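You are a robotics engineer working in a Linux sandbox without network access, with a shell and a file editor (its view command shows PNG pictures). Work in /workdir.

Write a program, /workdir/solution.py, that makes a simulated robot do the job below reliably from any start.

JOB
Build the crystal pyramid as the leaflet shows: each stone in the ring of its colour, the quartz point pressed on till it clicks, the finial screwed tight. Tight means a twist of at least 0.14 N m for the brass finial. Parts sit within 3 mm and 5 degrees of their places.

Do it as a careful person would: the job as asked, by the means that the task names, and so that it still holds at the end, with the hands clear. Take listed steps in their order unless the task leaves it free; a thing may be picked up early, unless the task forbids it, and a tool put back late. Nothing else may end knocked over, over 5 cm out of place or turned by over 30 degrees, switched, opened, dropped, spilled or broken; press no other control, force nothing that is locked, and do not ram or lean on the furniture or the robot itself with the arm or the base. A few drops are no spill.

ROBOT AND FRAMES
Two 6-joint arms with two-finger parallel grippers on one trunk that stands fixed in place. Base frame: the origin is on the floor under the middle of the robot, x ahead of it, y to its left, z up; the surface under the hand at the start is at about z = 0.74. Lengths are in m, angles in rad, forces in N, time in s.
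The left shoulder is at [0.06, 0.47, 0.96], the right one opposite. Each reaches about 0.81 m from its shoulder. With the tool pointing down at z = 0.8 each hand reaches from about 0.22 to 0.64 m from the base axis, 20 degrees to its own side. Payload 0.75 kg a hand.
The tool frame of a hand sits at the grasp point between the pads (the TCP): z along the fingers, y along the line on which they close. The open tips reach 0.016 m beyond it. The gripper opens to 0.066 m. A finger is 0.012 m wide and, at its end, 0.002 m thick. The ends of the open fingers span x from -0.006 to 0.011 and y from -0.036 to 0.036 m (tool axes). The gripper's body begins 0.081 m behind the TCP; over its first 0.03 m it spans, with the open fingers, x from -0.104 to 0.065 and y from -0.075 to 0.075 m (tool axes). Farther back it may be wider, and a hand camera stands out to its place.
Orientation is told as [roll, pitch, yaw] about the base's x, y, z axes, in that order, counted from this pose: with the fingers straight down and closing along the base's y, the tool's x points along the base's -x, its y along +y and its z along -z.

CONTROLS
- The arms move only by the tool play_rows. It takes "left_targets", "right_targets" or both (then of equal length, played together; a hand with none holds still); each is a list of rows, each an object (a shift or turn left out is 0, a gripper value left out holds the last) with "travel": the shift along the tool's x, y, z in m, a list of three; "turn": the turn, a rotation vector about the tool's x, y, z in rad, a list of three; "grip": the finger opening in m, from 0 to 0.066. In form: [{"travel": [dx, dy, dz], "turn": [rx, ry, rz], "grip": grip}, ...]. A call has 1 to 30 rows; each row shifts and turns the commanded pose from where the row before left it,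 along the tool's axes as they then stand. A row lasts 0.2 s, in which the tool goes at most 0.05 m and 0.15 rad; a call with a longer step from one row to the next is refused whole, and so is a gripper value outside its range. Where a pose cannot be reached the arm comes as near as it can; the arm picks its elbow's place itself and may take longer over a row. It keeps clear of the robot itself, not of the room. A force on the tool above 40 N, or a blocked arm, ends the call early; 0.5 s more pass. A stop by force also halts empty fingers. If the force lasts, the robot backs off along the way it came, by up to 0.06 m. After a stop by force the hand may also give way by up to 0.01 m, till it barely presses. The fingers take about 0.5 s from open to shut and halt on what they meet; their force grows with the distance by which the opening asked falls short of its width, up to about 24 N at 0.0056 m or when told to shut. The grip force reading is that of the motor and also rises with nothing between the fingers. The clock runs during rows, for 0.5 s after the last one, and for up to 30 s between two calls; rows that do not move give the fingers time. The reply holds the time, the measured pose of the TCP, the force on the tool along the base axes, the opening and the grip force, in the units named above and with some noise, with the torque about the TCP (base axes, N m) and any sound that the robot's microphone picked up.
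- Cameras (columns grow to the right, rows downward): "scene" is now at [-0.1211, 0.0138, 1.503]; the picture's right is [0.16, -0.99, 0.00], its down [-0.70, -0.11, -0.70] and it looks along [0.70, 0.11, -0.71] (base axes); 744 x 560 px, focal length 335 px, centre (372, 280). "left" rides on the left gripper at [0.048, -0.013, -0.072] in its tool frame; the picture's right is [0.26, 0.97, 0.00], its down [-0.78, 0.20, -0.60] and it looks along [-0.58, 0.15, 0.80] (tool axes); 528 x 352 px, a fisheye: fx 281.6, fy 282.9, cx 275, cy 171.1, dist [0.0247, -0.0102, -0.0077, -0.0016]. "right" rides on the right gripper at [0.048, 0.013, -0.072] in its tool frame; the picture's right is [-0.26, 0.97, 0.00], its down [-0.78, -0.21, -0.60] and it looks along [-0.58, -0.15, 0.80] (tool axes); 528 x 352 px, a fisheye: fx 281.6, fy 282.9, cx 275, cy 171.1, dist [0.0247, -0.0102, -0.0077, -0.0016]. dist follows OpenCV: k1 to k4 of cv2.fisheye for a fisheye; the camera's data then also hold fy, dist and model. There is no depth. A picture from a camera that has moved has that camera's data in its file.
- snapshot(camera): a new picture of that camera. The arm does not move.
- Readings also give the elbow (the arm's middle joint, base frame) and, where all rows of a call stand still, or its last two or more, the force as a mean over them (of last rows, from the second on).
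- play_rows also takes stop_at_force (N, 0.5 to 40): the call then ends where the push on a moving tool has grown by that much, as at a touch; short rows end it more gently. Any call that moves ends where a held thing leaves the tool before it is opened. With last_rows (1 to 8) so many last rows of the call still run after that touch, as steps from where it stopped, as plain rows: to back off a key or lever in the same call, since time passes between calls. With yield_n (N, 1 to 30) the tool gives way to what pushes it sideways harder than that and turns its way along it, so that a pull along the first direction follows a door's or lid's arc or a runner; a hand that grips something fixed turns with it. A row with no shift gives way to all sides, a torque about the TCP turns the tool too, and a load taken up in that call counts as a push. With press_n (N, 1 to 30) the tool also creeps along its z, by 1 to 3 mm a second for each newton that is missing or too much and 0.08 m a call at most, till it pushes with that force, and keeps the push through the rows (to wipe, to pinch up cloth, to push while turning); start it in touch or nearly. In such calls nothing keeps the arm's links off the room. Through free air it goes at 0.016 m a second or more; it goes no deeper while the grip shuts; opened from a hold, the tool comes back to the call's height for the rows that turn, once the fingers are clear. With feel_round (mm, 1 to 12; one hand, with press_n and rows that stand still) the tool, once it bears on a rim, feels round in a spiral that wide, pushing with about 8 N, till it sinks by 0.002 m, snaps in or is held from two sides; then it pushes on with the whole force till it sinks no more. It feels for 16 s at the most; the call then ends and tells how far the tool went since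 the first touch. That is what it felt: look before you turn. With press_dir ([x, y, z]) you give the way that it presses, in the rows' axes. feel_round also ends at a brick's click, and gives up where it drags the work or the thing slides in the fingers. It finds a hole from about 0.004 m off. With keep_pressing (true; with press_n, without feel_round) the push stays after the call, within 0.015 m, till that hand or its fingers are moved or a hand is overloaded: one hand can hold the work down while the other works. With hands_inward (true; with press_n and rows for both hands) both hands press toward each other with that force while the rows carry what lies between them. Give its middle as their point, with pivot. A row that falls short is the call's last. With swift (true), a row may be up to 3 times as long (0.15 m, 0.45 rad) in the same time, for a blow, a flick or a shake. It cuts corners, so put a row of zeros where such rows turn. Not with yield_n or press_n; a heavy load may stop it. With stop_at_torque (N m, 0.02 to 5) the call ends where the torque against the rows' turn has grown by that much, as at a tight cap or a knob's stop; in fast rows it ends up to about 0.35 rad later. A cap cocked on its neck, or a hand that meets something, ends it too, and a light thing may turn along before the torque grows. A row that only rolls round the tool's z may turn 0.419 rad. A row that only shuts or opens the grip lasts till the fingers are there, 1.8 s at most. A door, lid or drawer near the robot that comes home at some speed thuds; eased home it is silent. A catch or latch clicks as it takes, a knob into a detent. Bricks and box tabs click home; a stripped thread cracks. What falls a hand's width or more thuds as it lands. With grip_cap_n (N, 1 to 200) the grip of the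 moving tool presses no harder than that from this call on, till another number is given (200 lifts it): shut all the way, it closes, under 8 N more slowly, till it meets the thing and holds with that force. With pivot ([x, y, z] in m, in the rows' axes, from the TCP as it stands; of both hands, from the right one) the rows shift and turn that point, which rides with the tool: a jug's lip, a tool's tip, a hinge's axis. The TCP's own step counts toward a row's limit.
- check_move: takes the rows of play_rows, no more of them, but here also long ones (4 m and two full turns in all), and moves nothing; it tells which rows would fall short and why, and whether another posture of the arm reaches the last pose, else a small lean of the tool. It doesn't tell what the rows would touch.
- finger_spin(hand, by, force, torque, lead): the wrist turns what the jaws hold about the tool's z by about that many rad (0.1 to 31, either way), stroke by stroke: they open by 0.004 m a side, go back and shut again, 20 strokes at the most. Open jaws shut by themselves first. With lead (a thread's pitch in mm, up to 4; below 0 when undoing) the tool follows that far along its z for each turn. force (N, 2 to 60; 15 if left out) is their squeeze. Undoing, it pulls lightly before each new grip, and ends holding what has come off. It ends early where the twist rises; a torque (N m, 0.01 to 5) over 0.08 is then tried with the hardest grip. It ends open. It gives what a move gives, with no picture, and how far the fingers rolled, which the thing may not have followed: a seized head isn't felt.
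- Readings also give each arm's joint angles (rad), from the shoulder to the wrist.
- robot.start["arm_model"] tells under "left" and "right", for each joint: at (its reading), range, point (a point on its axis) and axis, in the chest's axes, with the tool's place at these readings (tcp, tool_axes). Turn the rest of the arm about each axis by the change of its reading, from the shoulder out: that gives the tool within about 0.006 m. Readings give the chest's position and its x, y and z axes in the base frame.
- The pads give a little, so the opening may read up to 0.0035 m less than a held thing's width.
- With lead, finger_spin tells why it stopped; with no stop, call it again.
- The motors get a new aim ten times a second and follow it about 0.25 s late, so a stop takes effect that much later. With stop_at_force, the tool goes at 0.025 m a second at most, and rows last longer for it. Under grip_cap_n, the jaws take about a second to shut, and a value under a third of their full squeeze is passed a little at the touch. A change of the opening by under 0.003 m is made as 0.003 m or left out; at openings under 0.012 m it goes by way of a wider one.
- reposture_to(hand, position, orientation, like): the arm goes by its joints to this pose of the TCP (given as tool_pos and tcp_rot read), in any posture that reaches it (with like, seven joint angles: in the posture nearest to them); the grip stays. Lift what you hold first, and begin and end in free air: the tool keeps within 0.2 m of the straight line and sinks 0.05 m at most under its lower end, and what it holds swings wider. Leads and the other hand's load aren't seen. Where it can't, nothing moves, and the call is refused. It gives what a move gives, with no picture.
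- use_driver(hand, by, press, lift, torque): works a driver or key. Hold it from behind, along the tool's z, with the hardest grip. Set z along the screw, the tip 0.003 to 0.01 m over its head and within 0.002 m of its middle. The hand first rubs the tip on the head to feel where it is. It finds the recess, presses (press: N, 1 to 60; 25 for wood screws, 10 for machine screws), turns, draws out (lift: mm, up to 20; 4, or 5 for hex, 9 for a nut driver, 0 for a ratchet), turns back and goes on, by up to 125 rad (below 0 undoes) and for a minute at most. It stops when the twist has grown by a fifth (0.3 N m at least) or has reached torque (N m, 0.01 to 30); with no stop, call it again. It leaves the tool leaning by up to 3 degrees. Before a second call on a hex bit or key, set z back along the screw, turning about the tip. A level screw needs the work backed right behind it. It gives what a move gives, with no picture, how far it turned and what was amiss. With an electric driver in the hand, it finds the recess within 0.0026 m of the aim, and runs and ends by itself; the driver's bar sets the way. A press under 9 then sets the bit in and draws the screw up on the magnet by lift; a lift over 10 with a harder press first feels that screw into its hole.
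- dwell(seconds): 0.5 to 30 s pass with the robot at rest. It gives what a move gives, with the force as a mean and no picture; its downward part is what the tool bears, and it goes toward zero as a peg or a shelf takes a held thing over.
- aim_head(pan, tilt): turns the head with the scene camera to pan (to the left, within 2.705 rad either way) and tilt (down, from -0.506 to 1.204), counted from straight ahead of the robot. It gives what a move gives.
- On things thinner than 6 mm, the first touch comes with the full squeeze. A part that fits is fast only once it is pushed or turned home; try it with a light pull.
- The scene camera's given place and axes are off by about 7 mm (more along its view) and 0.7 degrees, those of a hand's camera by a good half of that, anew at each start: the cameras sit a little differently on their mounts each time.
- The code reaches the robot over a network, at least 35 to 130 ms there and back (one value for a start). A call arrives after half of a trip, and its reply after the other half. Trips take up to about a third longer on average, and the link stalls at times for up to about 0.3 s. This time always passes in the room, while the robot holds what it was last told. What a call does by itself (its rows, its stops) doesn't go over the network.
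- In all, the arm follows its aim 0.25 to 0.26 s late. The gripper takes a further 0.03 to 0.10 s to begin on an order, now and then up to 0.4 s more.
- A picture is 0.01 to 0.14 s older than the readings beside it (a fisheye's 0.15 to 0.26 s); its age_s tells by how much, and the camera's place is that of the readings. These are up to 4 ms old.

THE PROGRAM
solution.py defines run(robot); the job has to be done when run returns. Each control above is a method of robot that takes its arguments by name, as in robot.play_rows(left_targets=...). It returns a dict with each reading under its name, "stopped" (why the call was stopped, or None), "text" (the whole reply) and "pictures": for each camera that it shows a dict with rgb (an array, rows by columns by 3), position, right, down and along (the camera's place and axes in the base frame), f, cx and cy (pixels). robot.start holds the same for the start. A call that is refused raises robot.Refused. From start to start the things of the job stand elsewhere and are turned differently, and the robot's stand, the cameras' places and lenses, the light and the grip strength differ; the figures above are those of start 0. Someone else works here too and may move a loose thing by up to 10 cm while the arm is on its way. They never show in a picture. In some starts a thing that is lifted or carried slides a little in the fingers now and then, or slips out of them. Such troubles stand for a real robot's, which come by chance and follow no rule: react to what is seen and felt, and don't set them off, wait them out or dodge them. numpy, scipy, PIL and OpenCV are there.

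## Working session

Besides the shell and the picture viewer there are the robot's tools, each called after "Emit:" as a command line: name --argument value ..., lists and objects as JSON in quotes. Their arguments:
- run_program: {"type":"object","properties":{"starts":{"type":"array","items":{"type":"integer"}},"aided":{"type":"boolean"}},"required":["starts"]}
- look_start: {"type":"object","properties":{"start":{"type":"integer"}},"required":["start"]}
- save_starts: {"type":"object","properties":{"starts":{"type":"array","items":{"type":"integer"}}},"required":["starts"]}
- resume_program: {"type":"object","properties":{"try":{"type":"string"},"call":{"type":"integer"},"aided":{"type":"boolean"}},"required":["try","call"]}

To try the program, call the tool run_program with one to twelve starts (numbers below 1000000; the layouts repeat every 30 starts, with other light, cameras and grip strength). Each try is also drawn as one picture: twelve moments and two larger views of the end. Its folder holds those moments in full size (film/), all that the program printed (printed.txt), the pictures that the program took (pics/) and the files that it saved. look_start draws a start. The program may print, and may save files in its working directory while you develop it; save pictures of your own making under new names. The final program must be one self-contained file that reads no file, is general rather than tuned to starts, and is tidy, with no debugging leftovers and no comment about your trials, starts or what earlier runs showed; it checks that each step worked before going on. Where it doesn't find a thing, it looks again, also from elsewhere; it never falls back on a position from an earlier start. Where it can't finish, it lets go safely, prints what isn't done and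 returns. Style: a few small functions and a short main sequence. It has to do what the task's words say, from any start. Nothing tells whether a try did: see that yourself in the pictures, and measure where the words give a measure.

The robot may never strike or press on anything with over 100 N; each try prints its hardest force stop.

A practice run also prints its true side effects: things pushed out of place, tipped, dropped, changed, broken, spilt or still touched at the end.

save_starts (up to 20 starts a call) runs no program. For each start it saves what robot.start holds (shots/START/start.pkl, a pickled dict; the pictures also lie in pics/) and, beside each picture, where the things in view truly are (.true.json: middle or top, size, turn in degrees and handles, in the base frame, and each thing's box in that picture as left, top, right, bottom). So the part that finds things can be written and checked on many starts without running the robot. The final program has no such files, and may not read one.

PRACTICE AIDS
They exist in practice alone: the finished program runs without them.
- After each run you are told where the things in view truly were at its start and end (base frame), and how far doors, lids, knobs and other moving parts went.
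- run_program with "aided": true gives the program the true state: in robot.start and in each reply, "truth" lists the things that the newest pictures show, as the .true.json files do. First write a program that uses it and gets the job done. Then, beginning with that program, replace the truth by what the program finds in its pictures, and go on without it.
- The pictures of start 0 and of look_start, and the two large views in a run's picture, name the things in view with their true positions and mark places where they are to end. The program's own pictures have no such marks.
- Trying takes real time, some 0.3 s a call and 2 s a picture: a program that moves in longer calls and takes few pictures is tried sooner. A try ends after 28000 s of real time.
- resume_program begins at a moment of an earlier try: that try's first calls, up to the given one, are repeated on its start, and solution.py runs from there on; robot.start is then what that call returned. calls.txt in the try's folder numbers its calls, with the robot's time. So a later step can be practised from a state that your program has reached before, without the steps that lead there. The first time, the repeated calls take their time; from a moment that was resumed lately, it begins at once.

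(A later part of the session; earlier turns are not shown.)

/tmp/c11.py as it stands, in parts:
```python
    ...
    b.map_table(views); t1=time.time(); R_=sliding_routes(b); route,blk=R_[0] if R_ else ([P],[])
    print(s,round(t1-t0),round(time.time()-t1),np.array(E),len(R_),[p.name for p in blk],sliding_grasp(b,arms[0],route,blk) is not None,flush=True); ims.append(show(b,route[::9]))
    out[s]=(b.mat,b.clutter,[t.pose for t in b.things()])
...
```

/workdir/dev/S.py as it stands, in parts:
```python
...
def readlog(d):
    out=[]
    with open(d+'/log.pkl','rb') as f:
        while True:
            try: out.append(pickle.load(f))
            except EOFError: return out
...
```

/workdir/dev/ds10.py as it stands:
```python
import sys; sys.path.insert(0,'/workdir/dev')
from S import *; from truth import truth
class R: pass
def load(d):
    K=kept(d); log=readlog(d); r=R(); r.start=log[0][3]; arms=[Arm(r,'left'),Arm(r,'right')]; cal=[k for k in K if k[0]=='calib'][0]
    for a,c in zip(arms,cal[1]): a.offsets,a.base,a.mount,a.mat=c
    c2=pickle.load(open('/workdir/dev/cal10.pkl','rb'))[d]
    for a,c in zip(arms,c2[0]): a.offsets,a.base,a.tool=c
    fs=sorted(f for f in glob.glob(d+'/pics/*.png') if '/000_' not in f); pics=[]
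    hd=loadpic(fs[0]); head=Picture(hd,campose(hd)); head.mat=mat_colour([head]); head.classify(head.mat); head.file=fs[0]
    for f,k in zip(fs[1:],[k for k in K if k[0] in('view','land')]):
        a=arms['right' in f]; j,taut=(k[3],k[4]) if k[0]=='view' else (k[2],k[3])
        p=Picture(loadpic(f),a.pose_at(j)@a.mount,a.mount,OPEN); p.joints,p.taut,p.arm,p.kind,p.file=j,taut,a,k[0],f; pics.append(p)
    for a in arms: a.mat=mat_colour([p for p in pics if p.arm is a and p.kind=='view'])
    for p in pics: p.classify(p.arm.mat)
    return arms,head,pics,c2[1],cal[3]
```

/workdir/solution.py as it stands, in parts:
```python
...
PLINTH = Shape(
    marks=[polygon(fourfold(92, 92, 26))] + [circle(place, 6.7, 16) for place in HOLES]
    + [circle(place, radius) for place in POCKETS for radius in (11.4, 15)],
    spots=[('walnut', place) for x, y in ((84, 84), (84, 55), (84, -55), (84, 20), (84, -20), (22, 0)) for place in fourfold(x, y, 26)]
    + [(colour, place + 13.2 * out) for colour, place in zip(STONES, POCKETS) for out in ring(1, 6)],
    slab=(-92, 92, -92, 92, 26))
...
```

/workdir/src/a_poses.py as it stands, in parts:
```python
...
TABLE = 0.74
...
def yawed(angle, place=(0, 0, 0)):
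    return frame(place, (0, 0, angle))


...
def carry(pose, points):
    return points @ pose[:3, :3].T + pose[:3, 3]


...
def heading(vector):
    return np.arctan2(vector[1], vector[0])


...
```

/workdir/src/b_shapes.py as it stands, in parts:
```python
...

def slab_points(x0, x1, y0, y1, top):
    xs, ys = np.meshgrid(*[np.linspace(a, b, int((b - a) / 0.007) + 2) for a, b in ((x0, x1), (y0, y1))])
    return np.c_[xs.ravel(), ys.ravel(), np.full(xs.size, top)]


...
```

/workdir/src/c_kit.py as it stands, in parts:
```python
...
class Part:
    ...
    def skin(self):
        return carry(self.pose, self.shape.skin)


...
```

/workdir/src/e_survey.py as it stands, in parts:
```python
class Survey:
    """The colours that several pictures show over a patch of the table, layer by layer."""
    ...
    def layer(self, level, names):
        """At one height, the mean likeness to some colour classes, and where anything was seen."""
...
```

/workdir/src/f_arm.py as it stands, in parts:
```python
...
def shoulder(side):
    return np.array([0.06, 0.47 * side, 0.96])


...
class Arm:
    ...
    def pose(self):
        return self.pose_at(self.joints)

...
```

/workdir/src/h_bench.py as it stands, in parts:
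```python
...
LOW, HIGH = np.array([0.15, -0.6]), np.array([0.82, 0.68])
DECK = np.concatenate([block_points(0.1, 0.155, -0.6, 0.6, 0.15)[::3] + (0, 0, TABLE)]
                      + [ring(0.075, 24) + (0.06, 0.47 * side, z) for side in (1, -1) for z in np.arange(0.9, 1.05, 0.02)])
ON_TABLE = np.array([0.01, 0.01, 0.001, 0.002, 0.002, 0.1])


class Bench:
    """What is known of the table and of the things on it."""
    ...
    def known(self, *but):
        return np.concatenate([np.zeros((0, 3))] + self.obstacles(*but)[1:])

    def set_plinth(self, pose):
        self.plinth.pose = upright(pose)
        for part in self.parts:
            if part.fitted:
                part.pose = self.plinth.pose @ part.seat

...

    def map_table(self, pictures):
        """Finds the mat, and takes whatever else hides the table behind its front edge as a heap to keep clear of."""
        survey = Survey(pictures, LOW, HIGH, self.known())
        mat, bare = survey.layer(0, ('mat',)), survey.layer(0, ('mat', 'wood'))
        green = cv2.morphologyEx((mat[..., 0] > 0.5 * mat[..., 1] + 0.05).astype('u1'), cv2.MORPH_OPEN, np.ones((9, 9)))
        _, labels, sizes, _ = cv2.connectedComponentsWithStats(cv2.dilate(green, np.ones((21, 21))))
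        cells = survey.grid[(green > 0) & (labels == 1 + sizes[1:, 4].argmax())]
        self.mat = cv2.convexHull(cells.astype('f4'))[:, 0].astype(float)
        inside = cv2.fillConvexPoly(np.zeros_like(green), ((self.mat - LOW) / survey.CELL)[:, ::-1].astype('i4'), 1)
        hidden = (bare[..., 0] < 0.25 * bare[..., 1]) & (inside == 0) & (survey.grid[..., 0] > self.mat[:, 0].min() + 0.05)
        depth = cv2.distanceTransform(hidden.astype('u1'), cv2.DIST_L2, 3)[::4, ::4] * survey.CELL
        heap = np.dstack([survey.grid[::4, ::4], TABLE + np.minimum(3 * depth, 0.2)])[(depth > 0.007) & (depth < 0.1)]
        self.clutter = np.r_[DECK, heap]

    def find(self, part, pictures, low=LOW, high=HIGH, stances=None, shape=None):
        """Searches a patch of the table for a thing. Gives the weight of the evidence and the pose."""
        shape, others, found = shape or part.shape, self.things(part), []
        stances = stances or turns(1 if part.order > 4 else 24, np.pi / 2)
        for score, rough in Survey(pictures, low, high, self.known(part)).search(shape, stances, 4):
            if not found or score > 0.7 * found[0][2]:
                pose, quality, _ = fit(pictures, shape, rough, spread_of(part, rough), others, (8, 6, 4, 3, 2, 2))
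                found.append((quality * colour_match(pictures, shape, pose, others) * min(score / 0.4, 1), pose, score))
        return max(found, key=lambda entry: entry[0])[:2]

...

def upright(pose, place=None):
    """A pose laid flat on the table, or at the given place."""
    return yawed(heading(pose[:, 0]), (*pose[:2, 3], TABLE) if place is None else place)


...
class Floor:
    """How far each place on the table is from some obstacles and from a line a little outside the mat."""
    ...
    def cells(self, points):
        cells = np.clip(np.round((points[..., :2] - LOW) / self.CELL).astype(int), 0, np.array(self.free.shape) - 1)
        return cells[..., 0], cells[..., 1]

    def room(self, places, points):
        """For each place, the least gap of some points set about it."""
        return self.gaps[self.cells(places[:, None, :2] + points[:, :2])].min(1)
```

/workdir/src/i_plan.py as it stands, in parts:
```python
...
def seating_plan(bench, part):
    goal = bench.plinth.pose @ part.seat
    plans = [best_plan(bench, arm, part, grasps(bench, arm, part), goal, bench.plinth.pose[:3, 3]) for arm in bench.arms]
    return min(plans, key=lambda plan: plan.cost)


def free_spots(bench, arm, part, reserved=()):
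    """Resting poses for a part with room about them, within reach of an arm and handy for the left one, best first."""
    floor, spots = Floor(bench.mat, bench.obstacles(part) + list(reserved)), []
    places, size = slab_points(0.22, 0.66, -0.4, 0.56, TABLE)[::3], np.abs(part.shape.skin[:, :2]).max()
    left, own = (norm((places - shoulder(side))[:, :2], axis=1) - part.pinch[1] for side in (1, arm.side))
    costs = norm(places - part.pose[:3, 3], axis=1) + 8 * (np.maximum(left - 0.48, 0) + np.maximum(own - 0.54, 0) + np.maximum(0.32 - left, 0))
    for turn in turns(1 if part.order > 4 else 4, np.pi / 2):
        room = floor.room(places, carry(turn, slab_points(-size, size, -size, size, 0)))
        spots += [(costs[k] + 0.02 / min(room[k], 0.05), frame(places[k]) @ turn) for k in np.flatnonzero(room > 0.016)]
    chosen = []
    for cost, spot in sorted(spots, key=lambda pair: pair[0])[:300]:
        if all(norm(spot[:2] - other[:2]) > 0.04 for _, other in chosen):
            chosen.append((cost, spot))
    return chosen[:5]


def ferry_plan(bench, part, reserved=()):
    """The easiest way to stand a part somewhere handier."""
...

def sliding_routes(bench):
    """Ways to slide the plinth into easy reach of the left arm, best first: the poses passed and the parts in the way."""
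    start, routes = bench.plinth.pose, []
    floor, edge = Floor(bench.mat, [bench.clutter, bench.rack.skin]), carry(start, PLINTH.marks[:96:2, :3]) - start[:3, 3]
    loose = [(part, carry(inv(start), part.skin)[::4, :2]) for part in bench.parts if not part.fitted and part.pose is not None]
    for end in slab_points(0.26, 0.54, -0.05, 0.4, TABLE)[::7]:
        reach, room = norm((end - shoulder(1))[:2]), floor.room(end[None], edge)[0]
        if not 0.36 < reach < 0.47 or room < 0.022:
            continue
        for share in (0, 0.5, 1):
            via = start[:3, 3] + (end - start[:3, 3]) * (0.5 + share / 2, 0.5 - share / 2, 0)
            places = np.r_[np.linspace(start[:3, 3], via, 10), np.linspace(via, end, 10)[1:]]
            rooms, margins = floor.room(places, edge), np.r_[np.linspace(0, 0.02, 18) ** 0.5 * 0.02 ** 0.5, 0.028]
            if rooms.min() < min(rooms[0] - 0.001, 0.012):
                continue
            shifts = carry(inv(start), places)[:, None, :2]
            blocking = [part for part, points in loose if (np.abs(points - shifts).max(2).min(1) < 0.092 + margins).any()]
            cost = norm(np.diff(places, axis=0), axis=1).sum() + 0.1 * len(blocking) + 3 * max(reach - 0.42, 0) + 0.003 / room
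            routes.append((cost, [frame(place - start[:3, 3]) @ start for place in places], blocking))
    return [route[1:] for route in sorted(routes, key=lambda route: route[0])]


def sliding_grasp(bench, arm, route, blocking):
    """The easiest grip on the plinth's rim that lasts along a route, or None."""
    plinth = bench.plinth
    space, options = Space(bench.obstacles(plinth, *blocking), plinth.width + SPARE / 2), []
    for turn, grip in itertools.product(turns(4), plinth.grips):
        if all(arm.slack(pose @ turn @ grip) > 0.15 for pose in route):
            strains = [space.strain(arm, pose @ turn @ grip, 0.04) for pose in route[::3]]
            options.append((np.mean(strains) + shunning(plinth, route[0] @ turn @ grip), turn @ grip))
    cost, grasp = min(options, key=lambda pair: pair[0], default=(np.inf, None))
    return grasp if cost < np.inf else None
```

View /tmp/a.png

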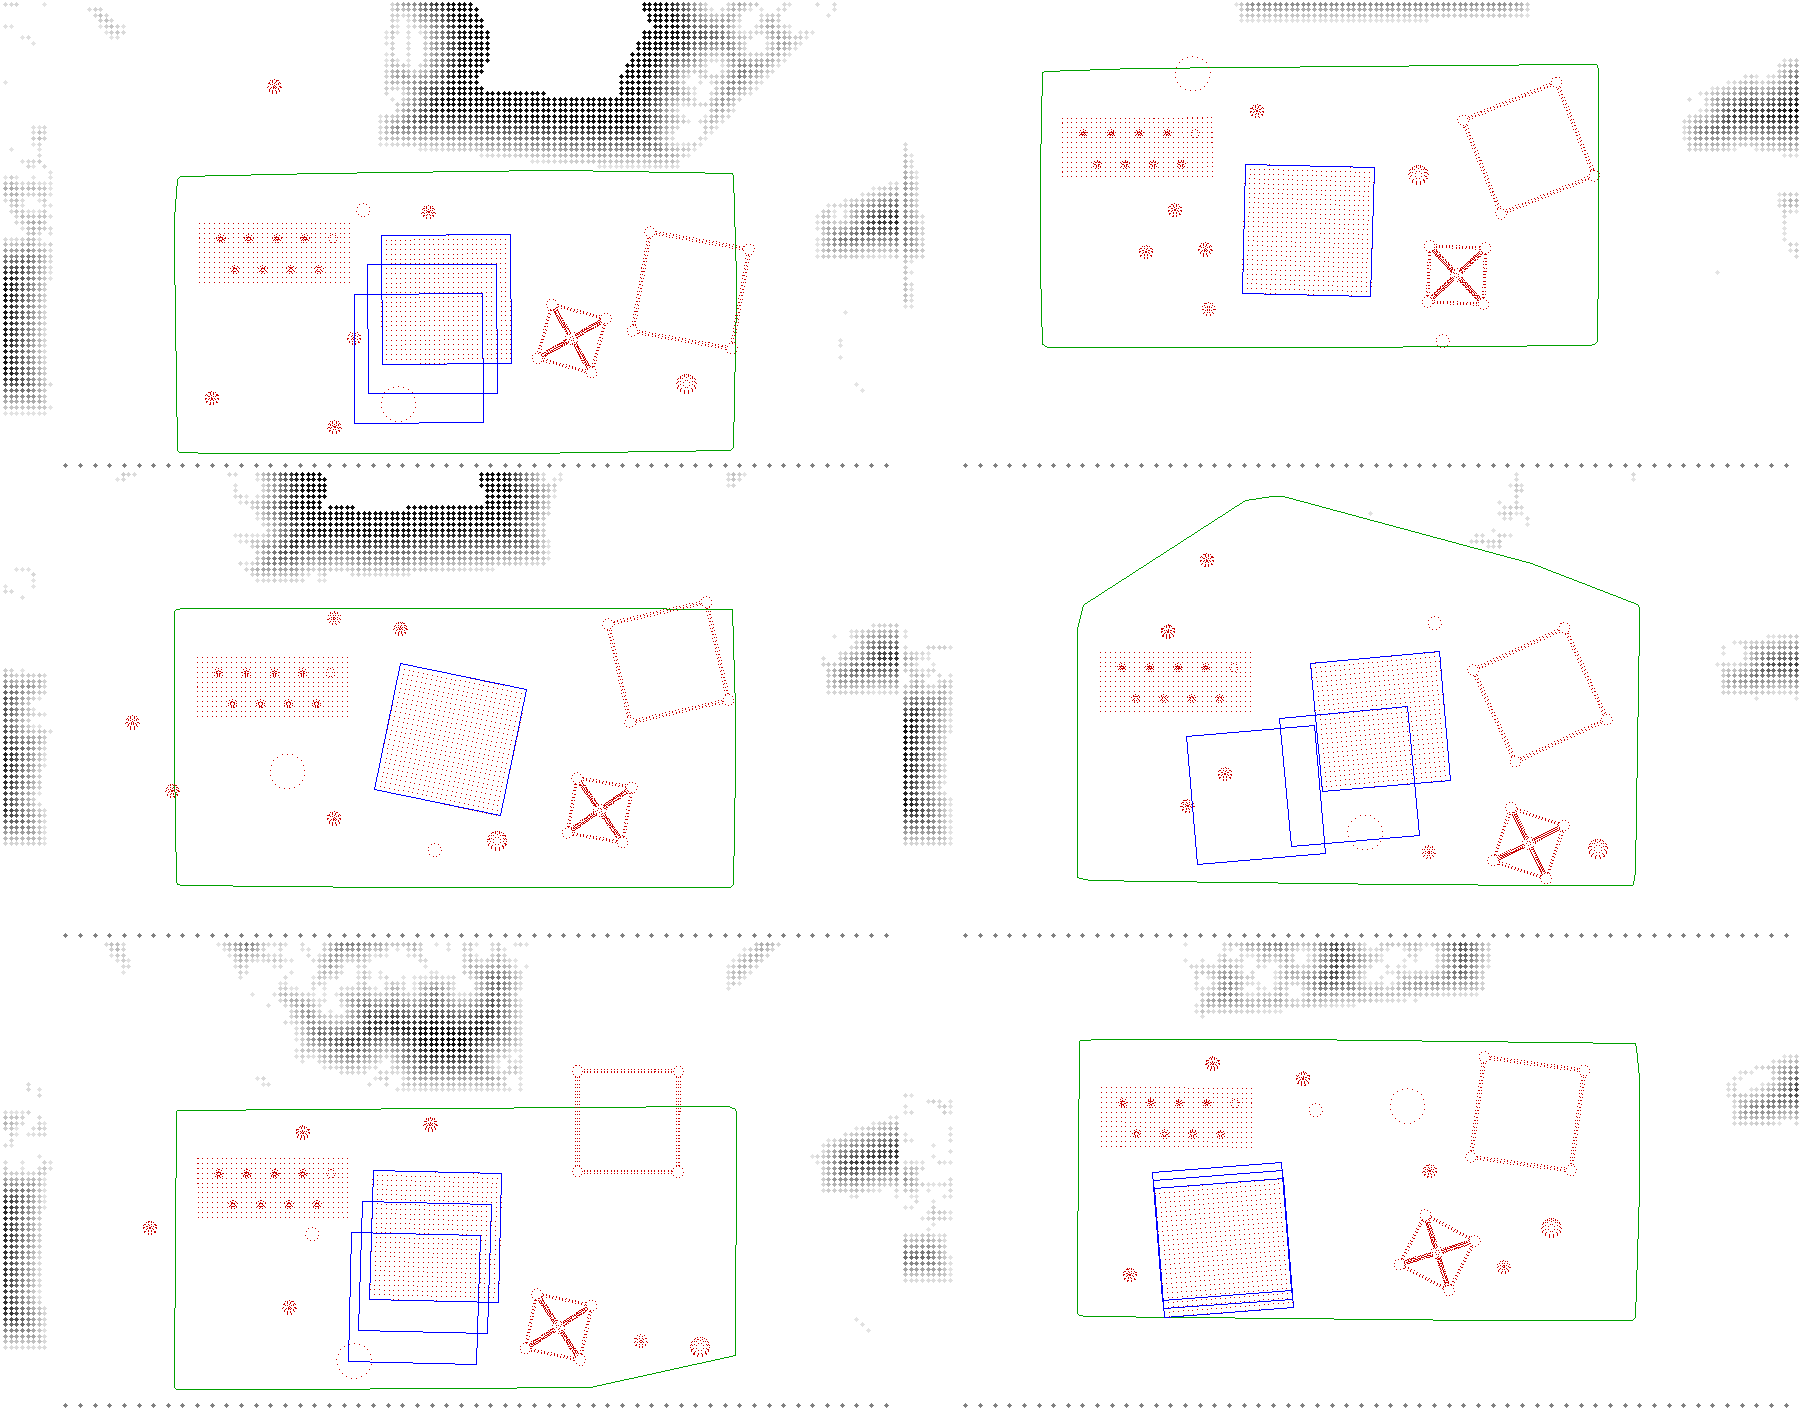

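```bash
cd /workdir && python3 - <<'E'
p='src/h_bench.py'; s=open(p).read()
i=s.index('    def map_table'); j=s.index('    def find(')
s=s[:i]+'''    def map_table(self, pictures):
        """Finds the mat, and takes whatever hides the wood beside or behind it as a heap to keep clear of."""
        survey = Survey(pictures, LOW, HIGH, self.known())
        mat, wood, places = survey.layer(0, ('mat',)), survey.layer(0, ('wood',)), survey.grid
        middle = (np.abs(places - (0.44, 0.05)) < (0.1, 0.33))[..., ::-1]
        (x0, x1), (y0, y1) = (longest_run((mat * middle[..., k:k + 1]).sum(1 - k) @ (1, -0.6)) * survey.CELL + LOW[k] for k in (0, 1))
        self.mat = np.array([(x0, y0), (x1, y0), (x1, y1), (x0, y1)])
        outside = (places[..., 0] > x0 + 0.05) & ((places < (x0, y0)) | (places > (x1, y1))).any(2)
        hidden = cv2.morphologyEx((outside & (wood @ (1, -0.2) < 0)).astype('u1'), cv2.MORPH_OPEN, np.ones((5, 5)))
        depth = cv2.distanceTransform(cv2.morphologyEx(hidden, cv2.MORPH_CLOSE, np.ones((15, 15))), cv2.DIST_L2, 3) * survey.CELL
        heap = np.dstack([places, TABLE + np.minimum(3 * depth, 0.2)])[::4, ::4]
        self.clutter = np.r_[DECK, heap[(depth[::4, ::4] > 0) & (depth[::4, ::4] < 0.1)]]

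'''+s[j:]
s=s.replace('''def upright(''','''def longest_run(values):
    """The first and last index of the stretch with the greatest sum."""
    sums = np.cumsum(values)
    last = (sums - np.minimum.accumulate(sums)).argmax()
    return np.array([sums[:last + 1].argmin(), last])


def upright(''')
s=s.replace("ON_TABLE = np.array([0.01, 0.01, 0.001, 0.002, 0.002, 0.1])\n","")
open(p,'w').write(s)

p='src/b_shapes.py'; s=open(p).read()
s=s.replace("def slab_points(x0, x1, y0, y1, top):","def slab_points(x0, x1, y0, y1, top, spacing=0.007):").replace("int((b - a) / 0.007) + 2","int((b - a) / spacing) + 2")
open(p,'w').write(s)

p='src/i_plan.py'; s=open(p).read()
s=s.replace("slab_points(0.22, 0.66, -0.4, 0.56, TABLE)[::3]","slab_points(0.22, 0.66, -0.4, 0.56, TABLE, 0.012)")
i=s.index('def sliding_routes'); j=s.index('def sliding_grasp')
s=s[:i]+'''def sliding_routes(bench):
    """Ways to slide the plinth into easy reach of the left arm, best first: the poses passed and the parts in the way."""
    floor, routes = Floor(bench.mat, [bench.clutter, bench.rack.skin]), []
    start, yaw, edge = bench.plinth.pose[:3, 3], heading(bench.plinth.pose[:, 0]), PLINTH.marks[:96:2, :3]
    loose = [(part, part.skin[::5]) for part in bench.parts if not part.fitted and part.pose is not None]
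    ends, margins = slab_points(0.26, 0.54, -0.05, 0.4, TABLE, 0.01), np.r_[0.02 * np.linspace(0, 1, 14) ** 0.5, 0.028]
    reaches = norm((ends - shoulder(1))[:, :2], axis=1)
    for end_yaw in (yaw, np.round(yaw / (np.pi / 2)) * np.pi / 2):
        rooms = floor.room(ends, carry(yawed(end_yaw), edge))
        for k, share in itertools.product(np.flatnonzero((np.abs(reaches - 0.44) < 0.05) & (rooms > 0.016)), (0.5, 0.75, 1)):
            via = start + (ends[k] - start) * (share, 1 - share, 0)
            places = np.r_[np.linspace(start, via, 8), np.linspace(via, ends[k], 8)[1:]]
            route = [yawed(np.interp(n, (1, 8), (yaw, end_yaw)), place) for n, place in enumerate(places)]
            gaps = floor.gaps[floor.cells(np.array([carry(pose, edge) for pose in route]))].min(1)
            if gaps.min() >= min(gaps[0] - 0.001, 0.012):
                back = inv(route)[:, :2]
                blocking = [part for part, points in loose
                            if (np.abs(back[..., :3] @ points.T + back[..., 3:]).max(1).min(1) < 0.092 + margins).any()]
                cost = norm(np.diff(places, axis=0), axis=1).sum() + 0.1 * len(blocking) + 0.1 * abs(end_yaw - yaw)
                routes.append((cost + 4 * max(reaches[k] - 0.42, 0) + 0.003 / rooms[k], route, blocking))
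    return [route[1:] for route in sorted(routes, key=lambda route: route[0])]


'''+s[j:]
open(p,'w').write(s)
E
sed -i 's/route\[::9\]/route[::7]/' /tmp/c11.py; python3 /tmp/c11.py
```

```text
30 21 0 [0.89 0.67 0.76 0.81 0.78 0.81 0.79 0.89 0.86 0.84 0.52] 324 ['disc', 'quartz point', 'blue stone'] True
32 18 0 [0.86 0.65 0.75 0.81 0.88 0.75 0.87 0.9  0.78 0.81 0.62] 454 ['quartz point', 'pink stone'] True
35 19 0 [0.85 0.64 0.74 0.67 0.81 0.83 0.72 0.87 0.84 0.86 0.56] 232 ['coil', 'pink stone', 'finial'] True
36 19 0 [0.73 0.51 0.67 0.77 0.7  0.58 0.46 0.9  0.7  0.79 0.38] 314 ['disc', 'blue stone'] True
37 19 0 [0.82 0.58 0.64 0.83 0.93 0.7  0.82 0.88 0.67 0.75 0.48] 343 ['disc'] True
39 20 0 [0.87 0.76 0.77 0.82 0.79 0.84 0.88 0.92 0.79 0.89 0.37] 504 [] True
44 17 0 [0.8  0.62 0.69 0.78 0.78 0.79 0.7  0.91 0.75 0.79 0.43] 711 ['disc'] True
51 18 0 [0.8  0.68 0.72 0.84 0.9  0.73 0.4  0.95 0.65 0.82 0.59] 350 ['disc', 'green stone'] True
54 18 0 [0.83 0.59 0.81 0.88 0.81 0.73 0.92 0.89 0.81 0.78 0.59] 633 ['purple stone', 'pyramid frame'] True
59 19 0 [0.81 0.71 0.75 0.85 0.9  0.7  0.89 0.94 0.86 0.85 0.53] 245 ['quartz point', 'purple stone'] True
```

View /tmp/a.png

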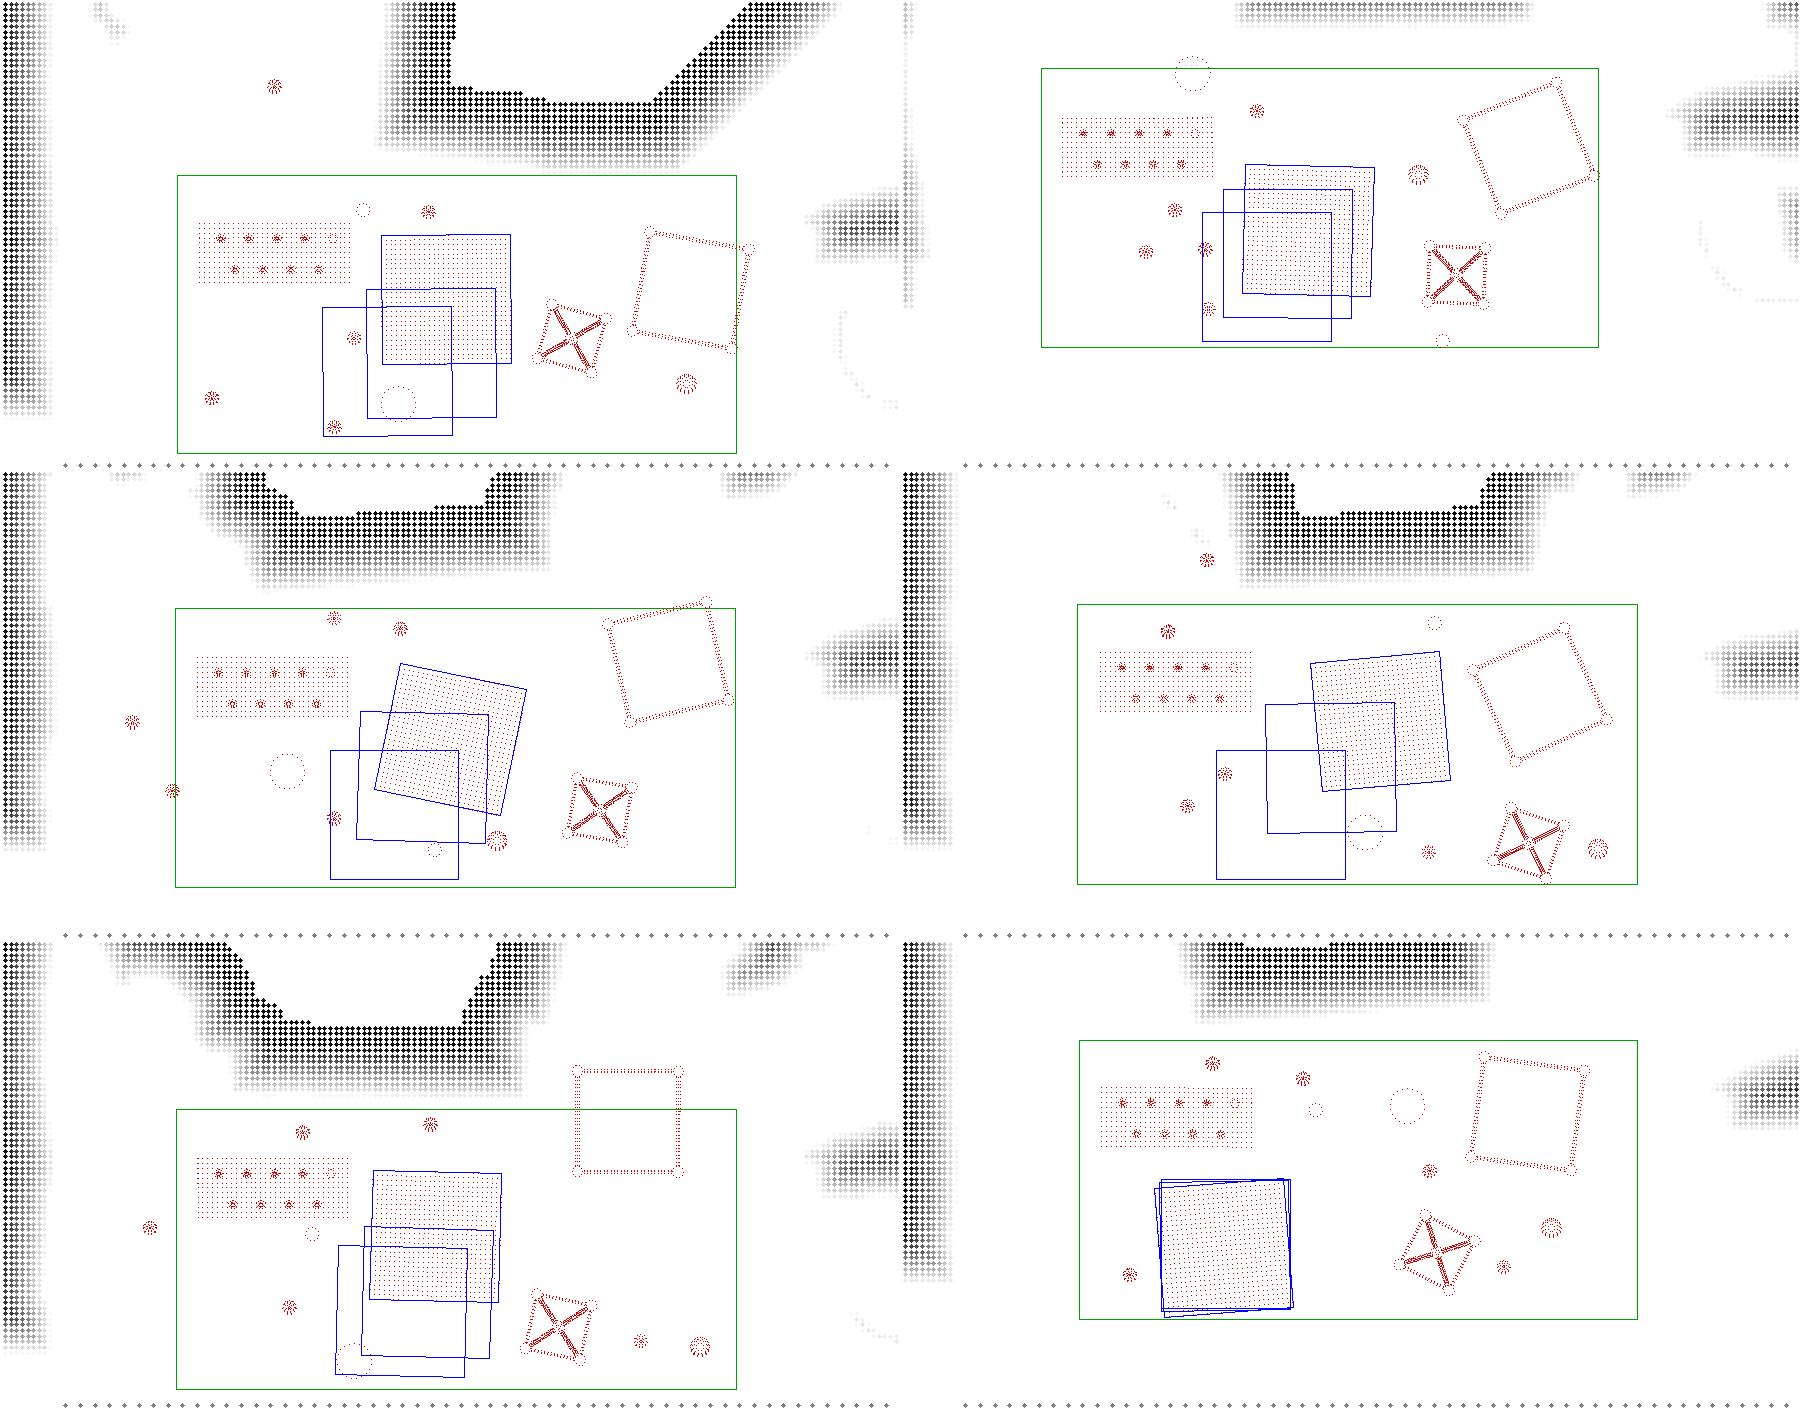

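```bash
cd /workdir && cat > dev/dry.py <<'E'
import sys; sys.path.insert(0,'/workdir/dev')
from S import *
class R: pass
def mk(L):
    r=R(); r.start=readlog('/workdir/runs/010_start30')[0][3]; b=Bench(r); b.mat,b.clutter,poses=L
    for t,p in zip([b.plinth,b.rack]+b.parts,poses): t.pose=p
    return b
def tilt(plan): return round(np.degrees(np.arctan2(-plan.grasp[2,0],-plan.grasp[2,2])))
def dry(b):
    route,blk=sliding_routes(b)[0]; out=[]
    for p in blk:
        pl=ferry_plan(b,p,[carry(q,PLINTH.skin) for q in route]); out.append('F:%s %.1f'%(p.name[:3],pl.cost))
        if pl.arm: p.pose=pl.goal
    g=sliding_grasp(b,b.arms[0],route,blk); b.set_plinth(route[-1]); out.append('r=%.2f%s'%(norm((route[-1][:3,3]-shoulder(1))[:2]),' NOGRIP' if g is None else ''))
    for p in b.parts:
        for k in range(3):
            pl=seating_plan(b,p)
            if pl.cost<np.inf: break
            f=ferry_plan(b,p); out.append('F%s%.1f'%(f.arm.name[0] if f.arm else '-',f.cost))
            if not f.arm: break
            p.pose=f.goal
        out.append('%s %s%.1f/%s'%(p.name[:2],'' if pl.arm.side==1 else 'R',pl.cost,tilt(pl) if pl.grasp is not None else '')); p.fitted=True; b.set_plinth(b.plinth.pose)
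    return ' '.join(out)
if __name__=='__main__':
    LAY=pickle.load(open(sys.argv[1],'rb'))
    for s,L in list(LAY.items())[int(sys.argv[2])::2]: t0=time.time(); print(s,dry(mk(L)),round(time.time()-t0),flush=True)
E
(python3 dev/dry.py dev/lay10.pkl 0 > /tmp/o1 2>&1 &); python3 dev/dry.py dev/lay10.pkl 1; sleep 8; cat /tmp/o1
```

```text
32 F:qua 2.0 F:pin 2.2 r=0.48 sp 6.7/30 F-inf di inf/ co 4.3/20 qu 2.7/10 ta 4.5/10 ta 4.0/10 ta 3.5/10 ta 3.2/0 bl 13.3/50 pi 4.6/30 pu 4.8/30 gr 14.2/50 sh 2.7/0 sh 2.4/0 sh 2.3/0 sh 3.5/0 Fr7.9 Fr7.8 Fr7.8 ti inf/ py 6.4/50 F-inf fi inf/ 12
36 F:dis 3.0 F:blu 2.3 r=0.43 sp 3.8/0 di 3.4/10 co R6.1/30 qu 3.3/10 ta 2.7/0 ta 2.8/0 ta 2.6/0 ta 2.3/0 bl 5.5/20 pi 6.6/20 pu 14.2/50 gr 5.4/20 sh 2.0/0 sh 2.2/0 sh 2.0/0 sh 2.6/0 Fr4.0 ti 4.4/0 py R3.1/-30 Fr4.1 fi 2.1/0 15
39 r=0.41 sp 5.7/20 Fr8.5 di 3.4/10 co 5.0/-30 Fr3.5 qu 2.7/0 ta 3.9/0 ta 3.1/0 ta 3.1/0 ta 2.0/10 bl 6.1/-30 Fr4.1 pi 5.7/20 pu 6.1/30 gr 5.0/30 sh 3.0/10 sh 2.2/0 sh 2.3/0 sh 1.8/10 Fr6.4 Fr6.4 Fr6.4 ti inf/ py 3.0/-20 Fr3.9 fi 1.9/0 15
51 F:dis 2.3 F:gre 2.3 r=0.42 sp 3.6/10 di 3.3/-10 co R7.2/40 qu 4.7/30 ta 2.8/0 ta 2.7/0 ta 3.1/0 ta 1.8/10 bl 5.4/30 pi 5.8/20 pu 6.6/20 gr 5.0/30 sh 2.2/0 sh 1.9/0 sh 2.7/0 sh 1.7/0 Fr3.7 ti 3.5/0 py R4.2/40 Fr3.4 fi 2.0/0 14
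59 F:qua 2.4 F:pur 2.4 r=0.49 sp 5.2/20 di 3.5/-10 Fr6.0 co 3.2/10 qu 2.6/-10 ta 3.7/10 ta 3.5/0 ta 3.3/10 ta 3.2/0 bl 12.5/50 pi 4.6/30 pu 4.7/30 gr 12.8/50 sh 2.5/0 sh 2.3/0 sh 2.3/0 sh 5.7/-10 F-inf ti inf/ py 3.7/-30 Fr4.8 fi 3.2/0 14
30 F:dis 2.6 F:qua 2.8 F:blu 3.3 r=0.41 sp 3.1/10 di 3.6/10 co 3.6/10 qu 2.8/0 ta 2.5/0 ta 2.7/0 ta 2.5/0 ta 2.0/0 bl 4.9/30 pi 5.4/-30 pu 13.9/50 gr 5.7/30 sh 1.9/0 sh 2.7/0 sh 2.5/0 sh 2.4/10 ti R3.2/0 py R2.9/30 Fr4.2 fi 2.2/0 16
35 F:coi 2.6 F:pin 2.2 F:fin 3.8 r=0.44 sp 3.6/10 di 3.4/10 co 2.9/-10 qu 4.7/20 ta 3.1/0 ta 2.7/0 ta 2.7/0 ta 1.9/0 bl 5.5/20 pi 5.2/20 pu 5.0/30 gr 8.0/30 sh 2.9/0 sh 1.9/0 sh 2.1/0 sh 1.8/0 ti R3.5/0 py R3.0/-30 fi 2.5/0 14
37 F:dis 3.0 r=0.43 sp 3.2/10 di 3.5/10 co 4.0/-10 qu R3.7/-20 ta 2.5/0 ta 2.7/0 ta 2.6/0 ta 2.1/0 bl 5.0/30 pi 5.2/30 pu 13.6/50 gr 6.2/20 sh 1.9/0 sh 2.5/0 sh 3.0/0 sh 2.5/0 ti R3.1/0 py R2.2/20 Fr5.0 fi 2.4/0 14
44 F:dis 3.5 r=0.42 sp 3.1/10 di 3.6/-10 co 2.8/-10 qu 4.2/10 ta 2.6/0 ta 2.6/10 ta 3.1/0 ta 1.8/0 bl 5.2/30 pi 4.9/30 pu 5.2/20 gr 6.4/30 sh 2.1/0 sh 1.9/0 sh 2.6/10 sh 1.7/0 Fr5.2 Fr5.1 Fr5.1 ti inf/ py 1.8/10 F-inf fi inf/ 16
54 F:pur 2.2 F:pyr 3.9 r=0.46 sp 3.2/10 di R5.3/30 co 2.9/0 qu 2.5/0 ta 2.6/0 ta 3.0/0 ta 2.6/0 ta 1.9/0 bl 5.2/30 pi 5.7/20 pu 5.3/20 gr 5.0/30 sh 2.0/0 sh 3.0/0 sh 1.9/0 sh 1.8/0 Fr3.9 ti 4.1/0 py 1.3/-10 Fr3.9 fi 2.3/0 16
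```

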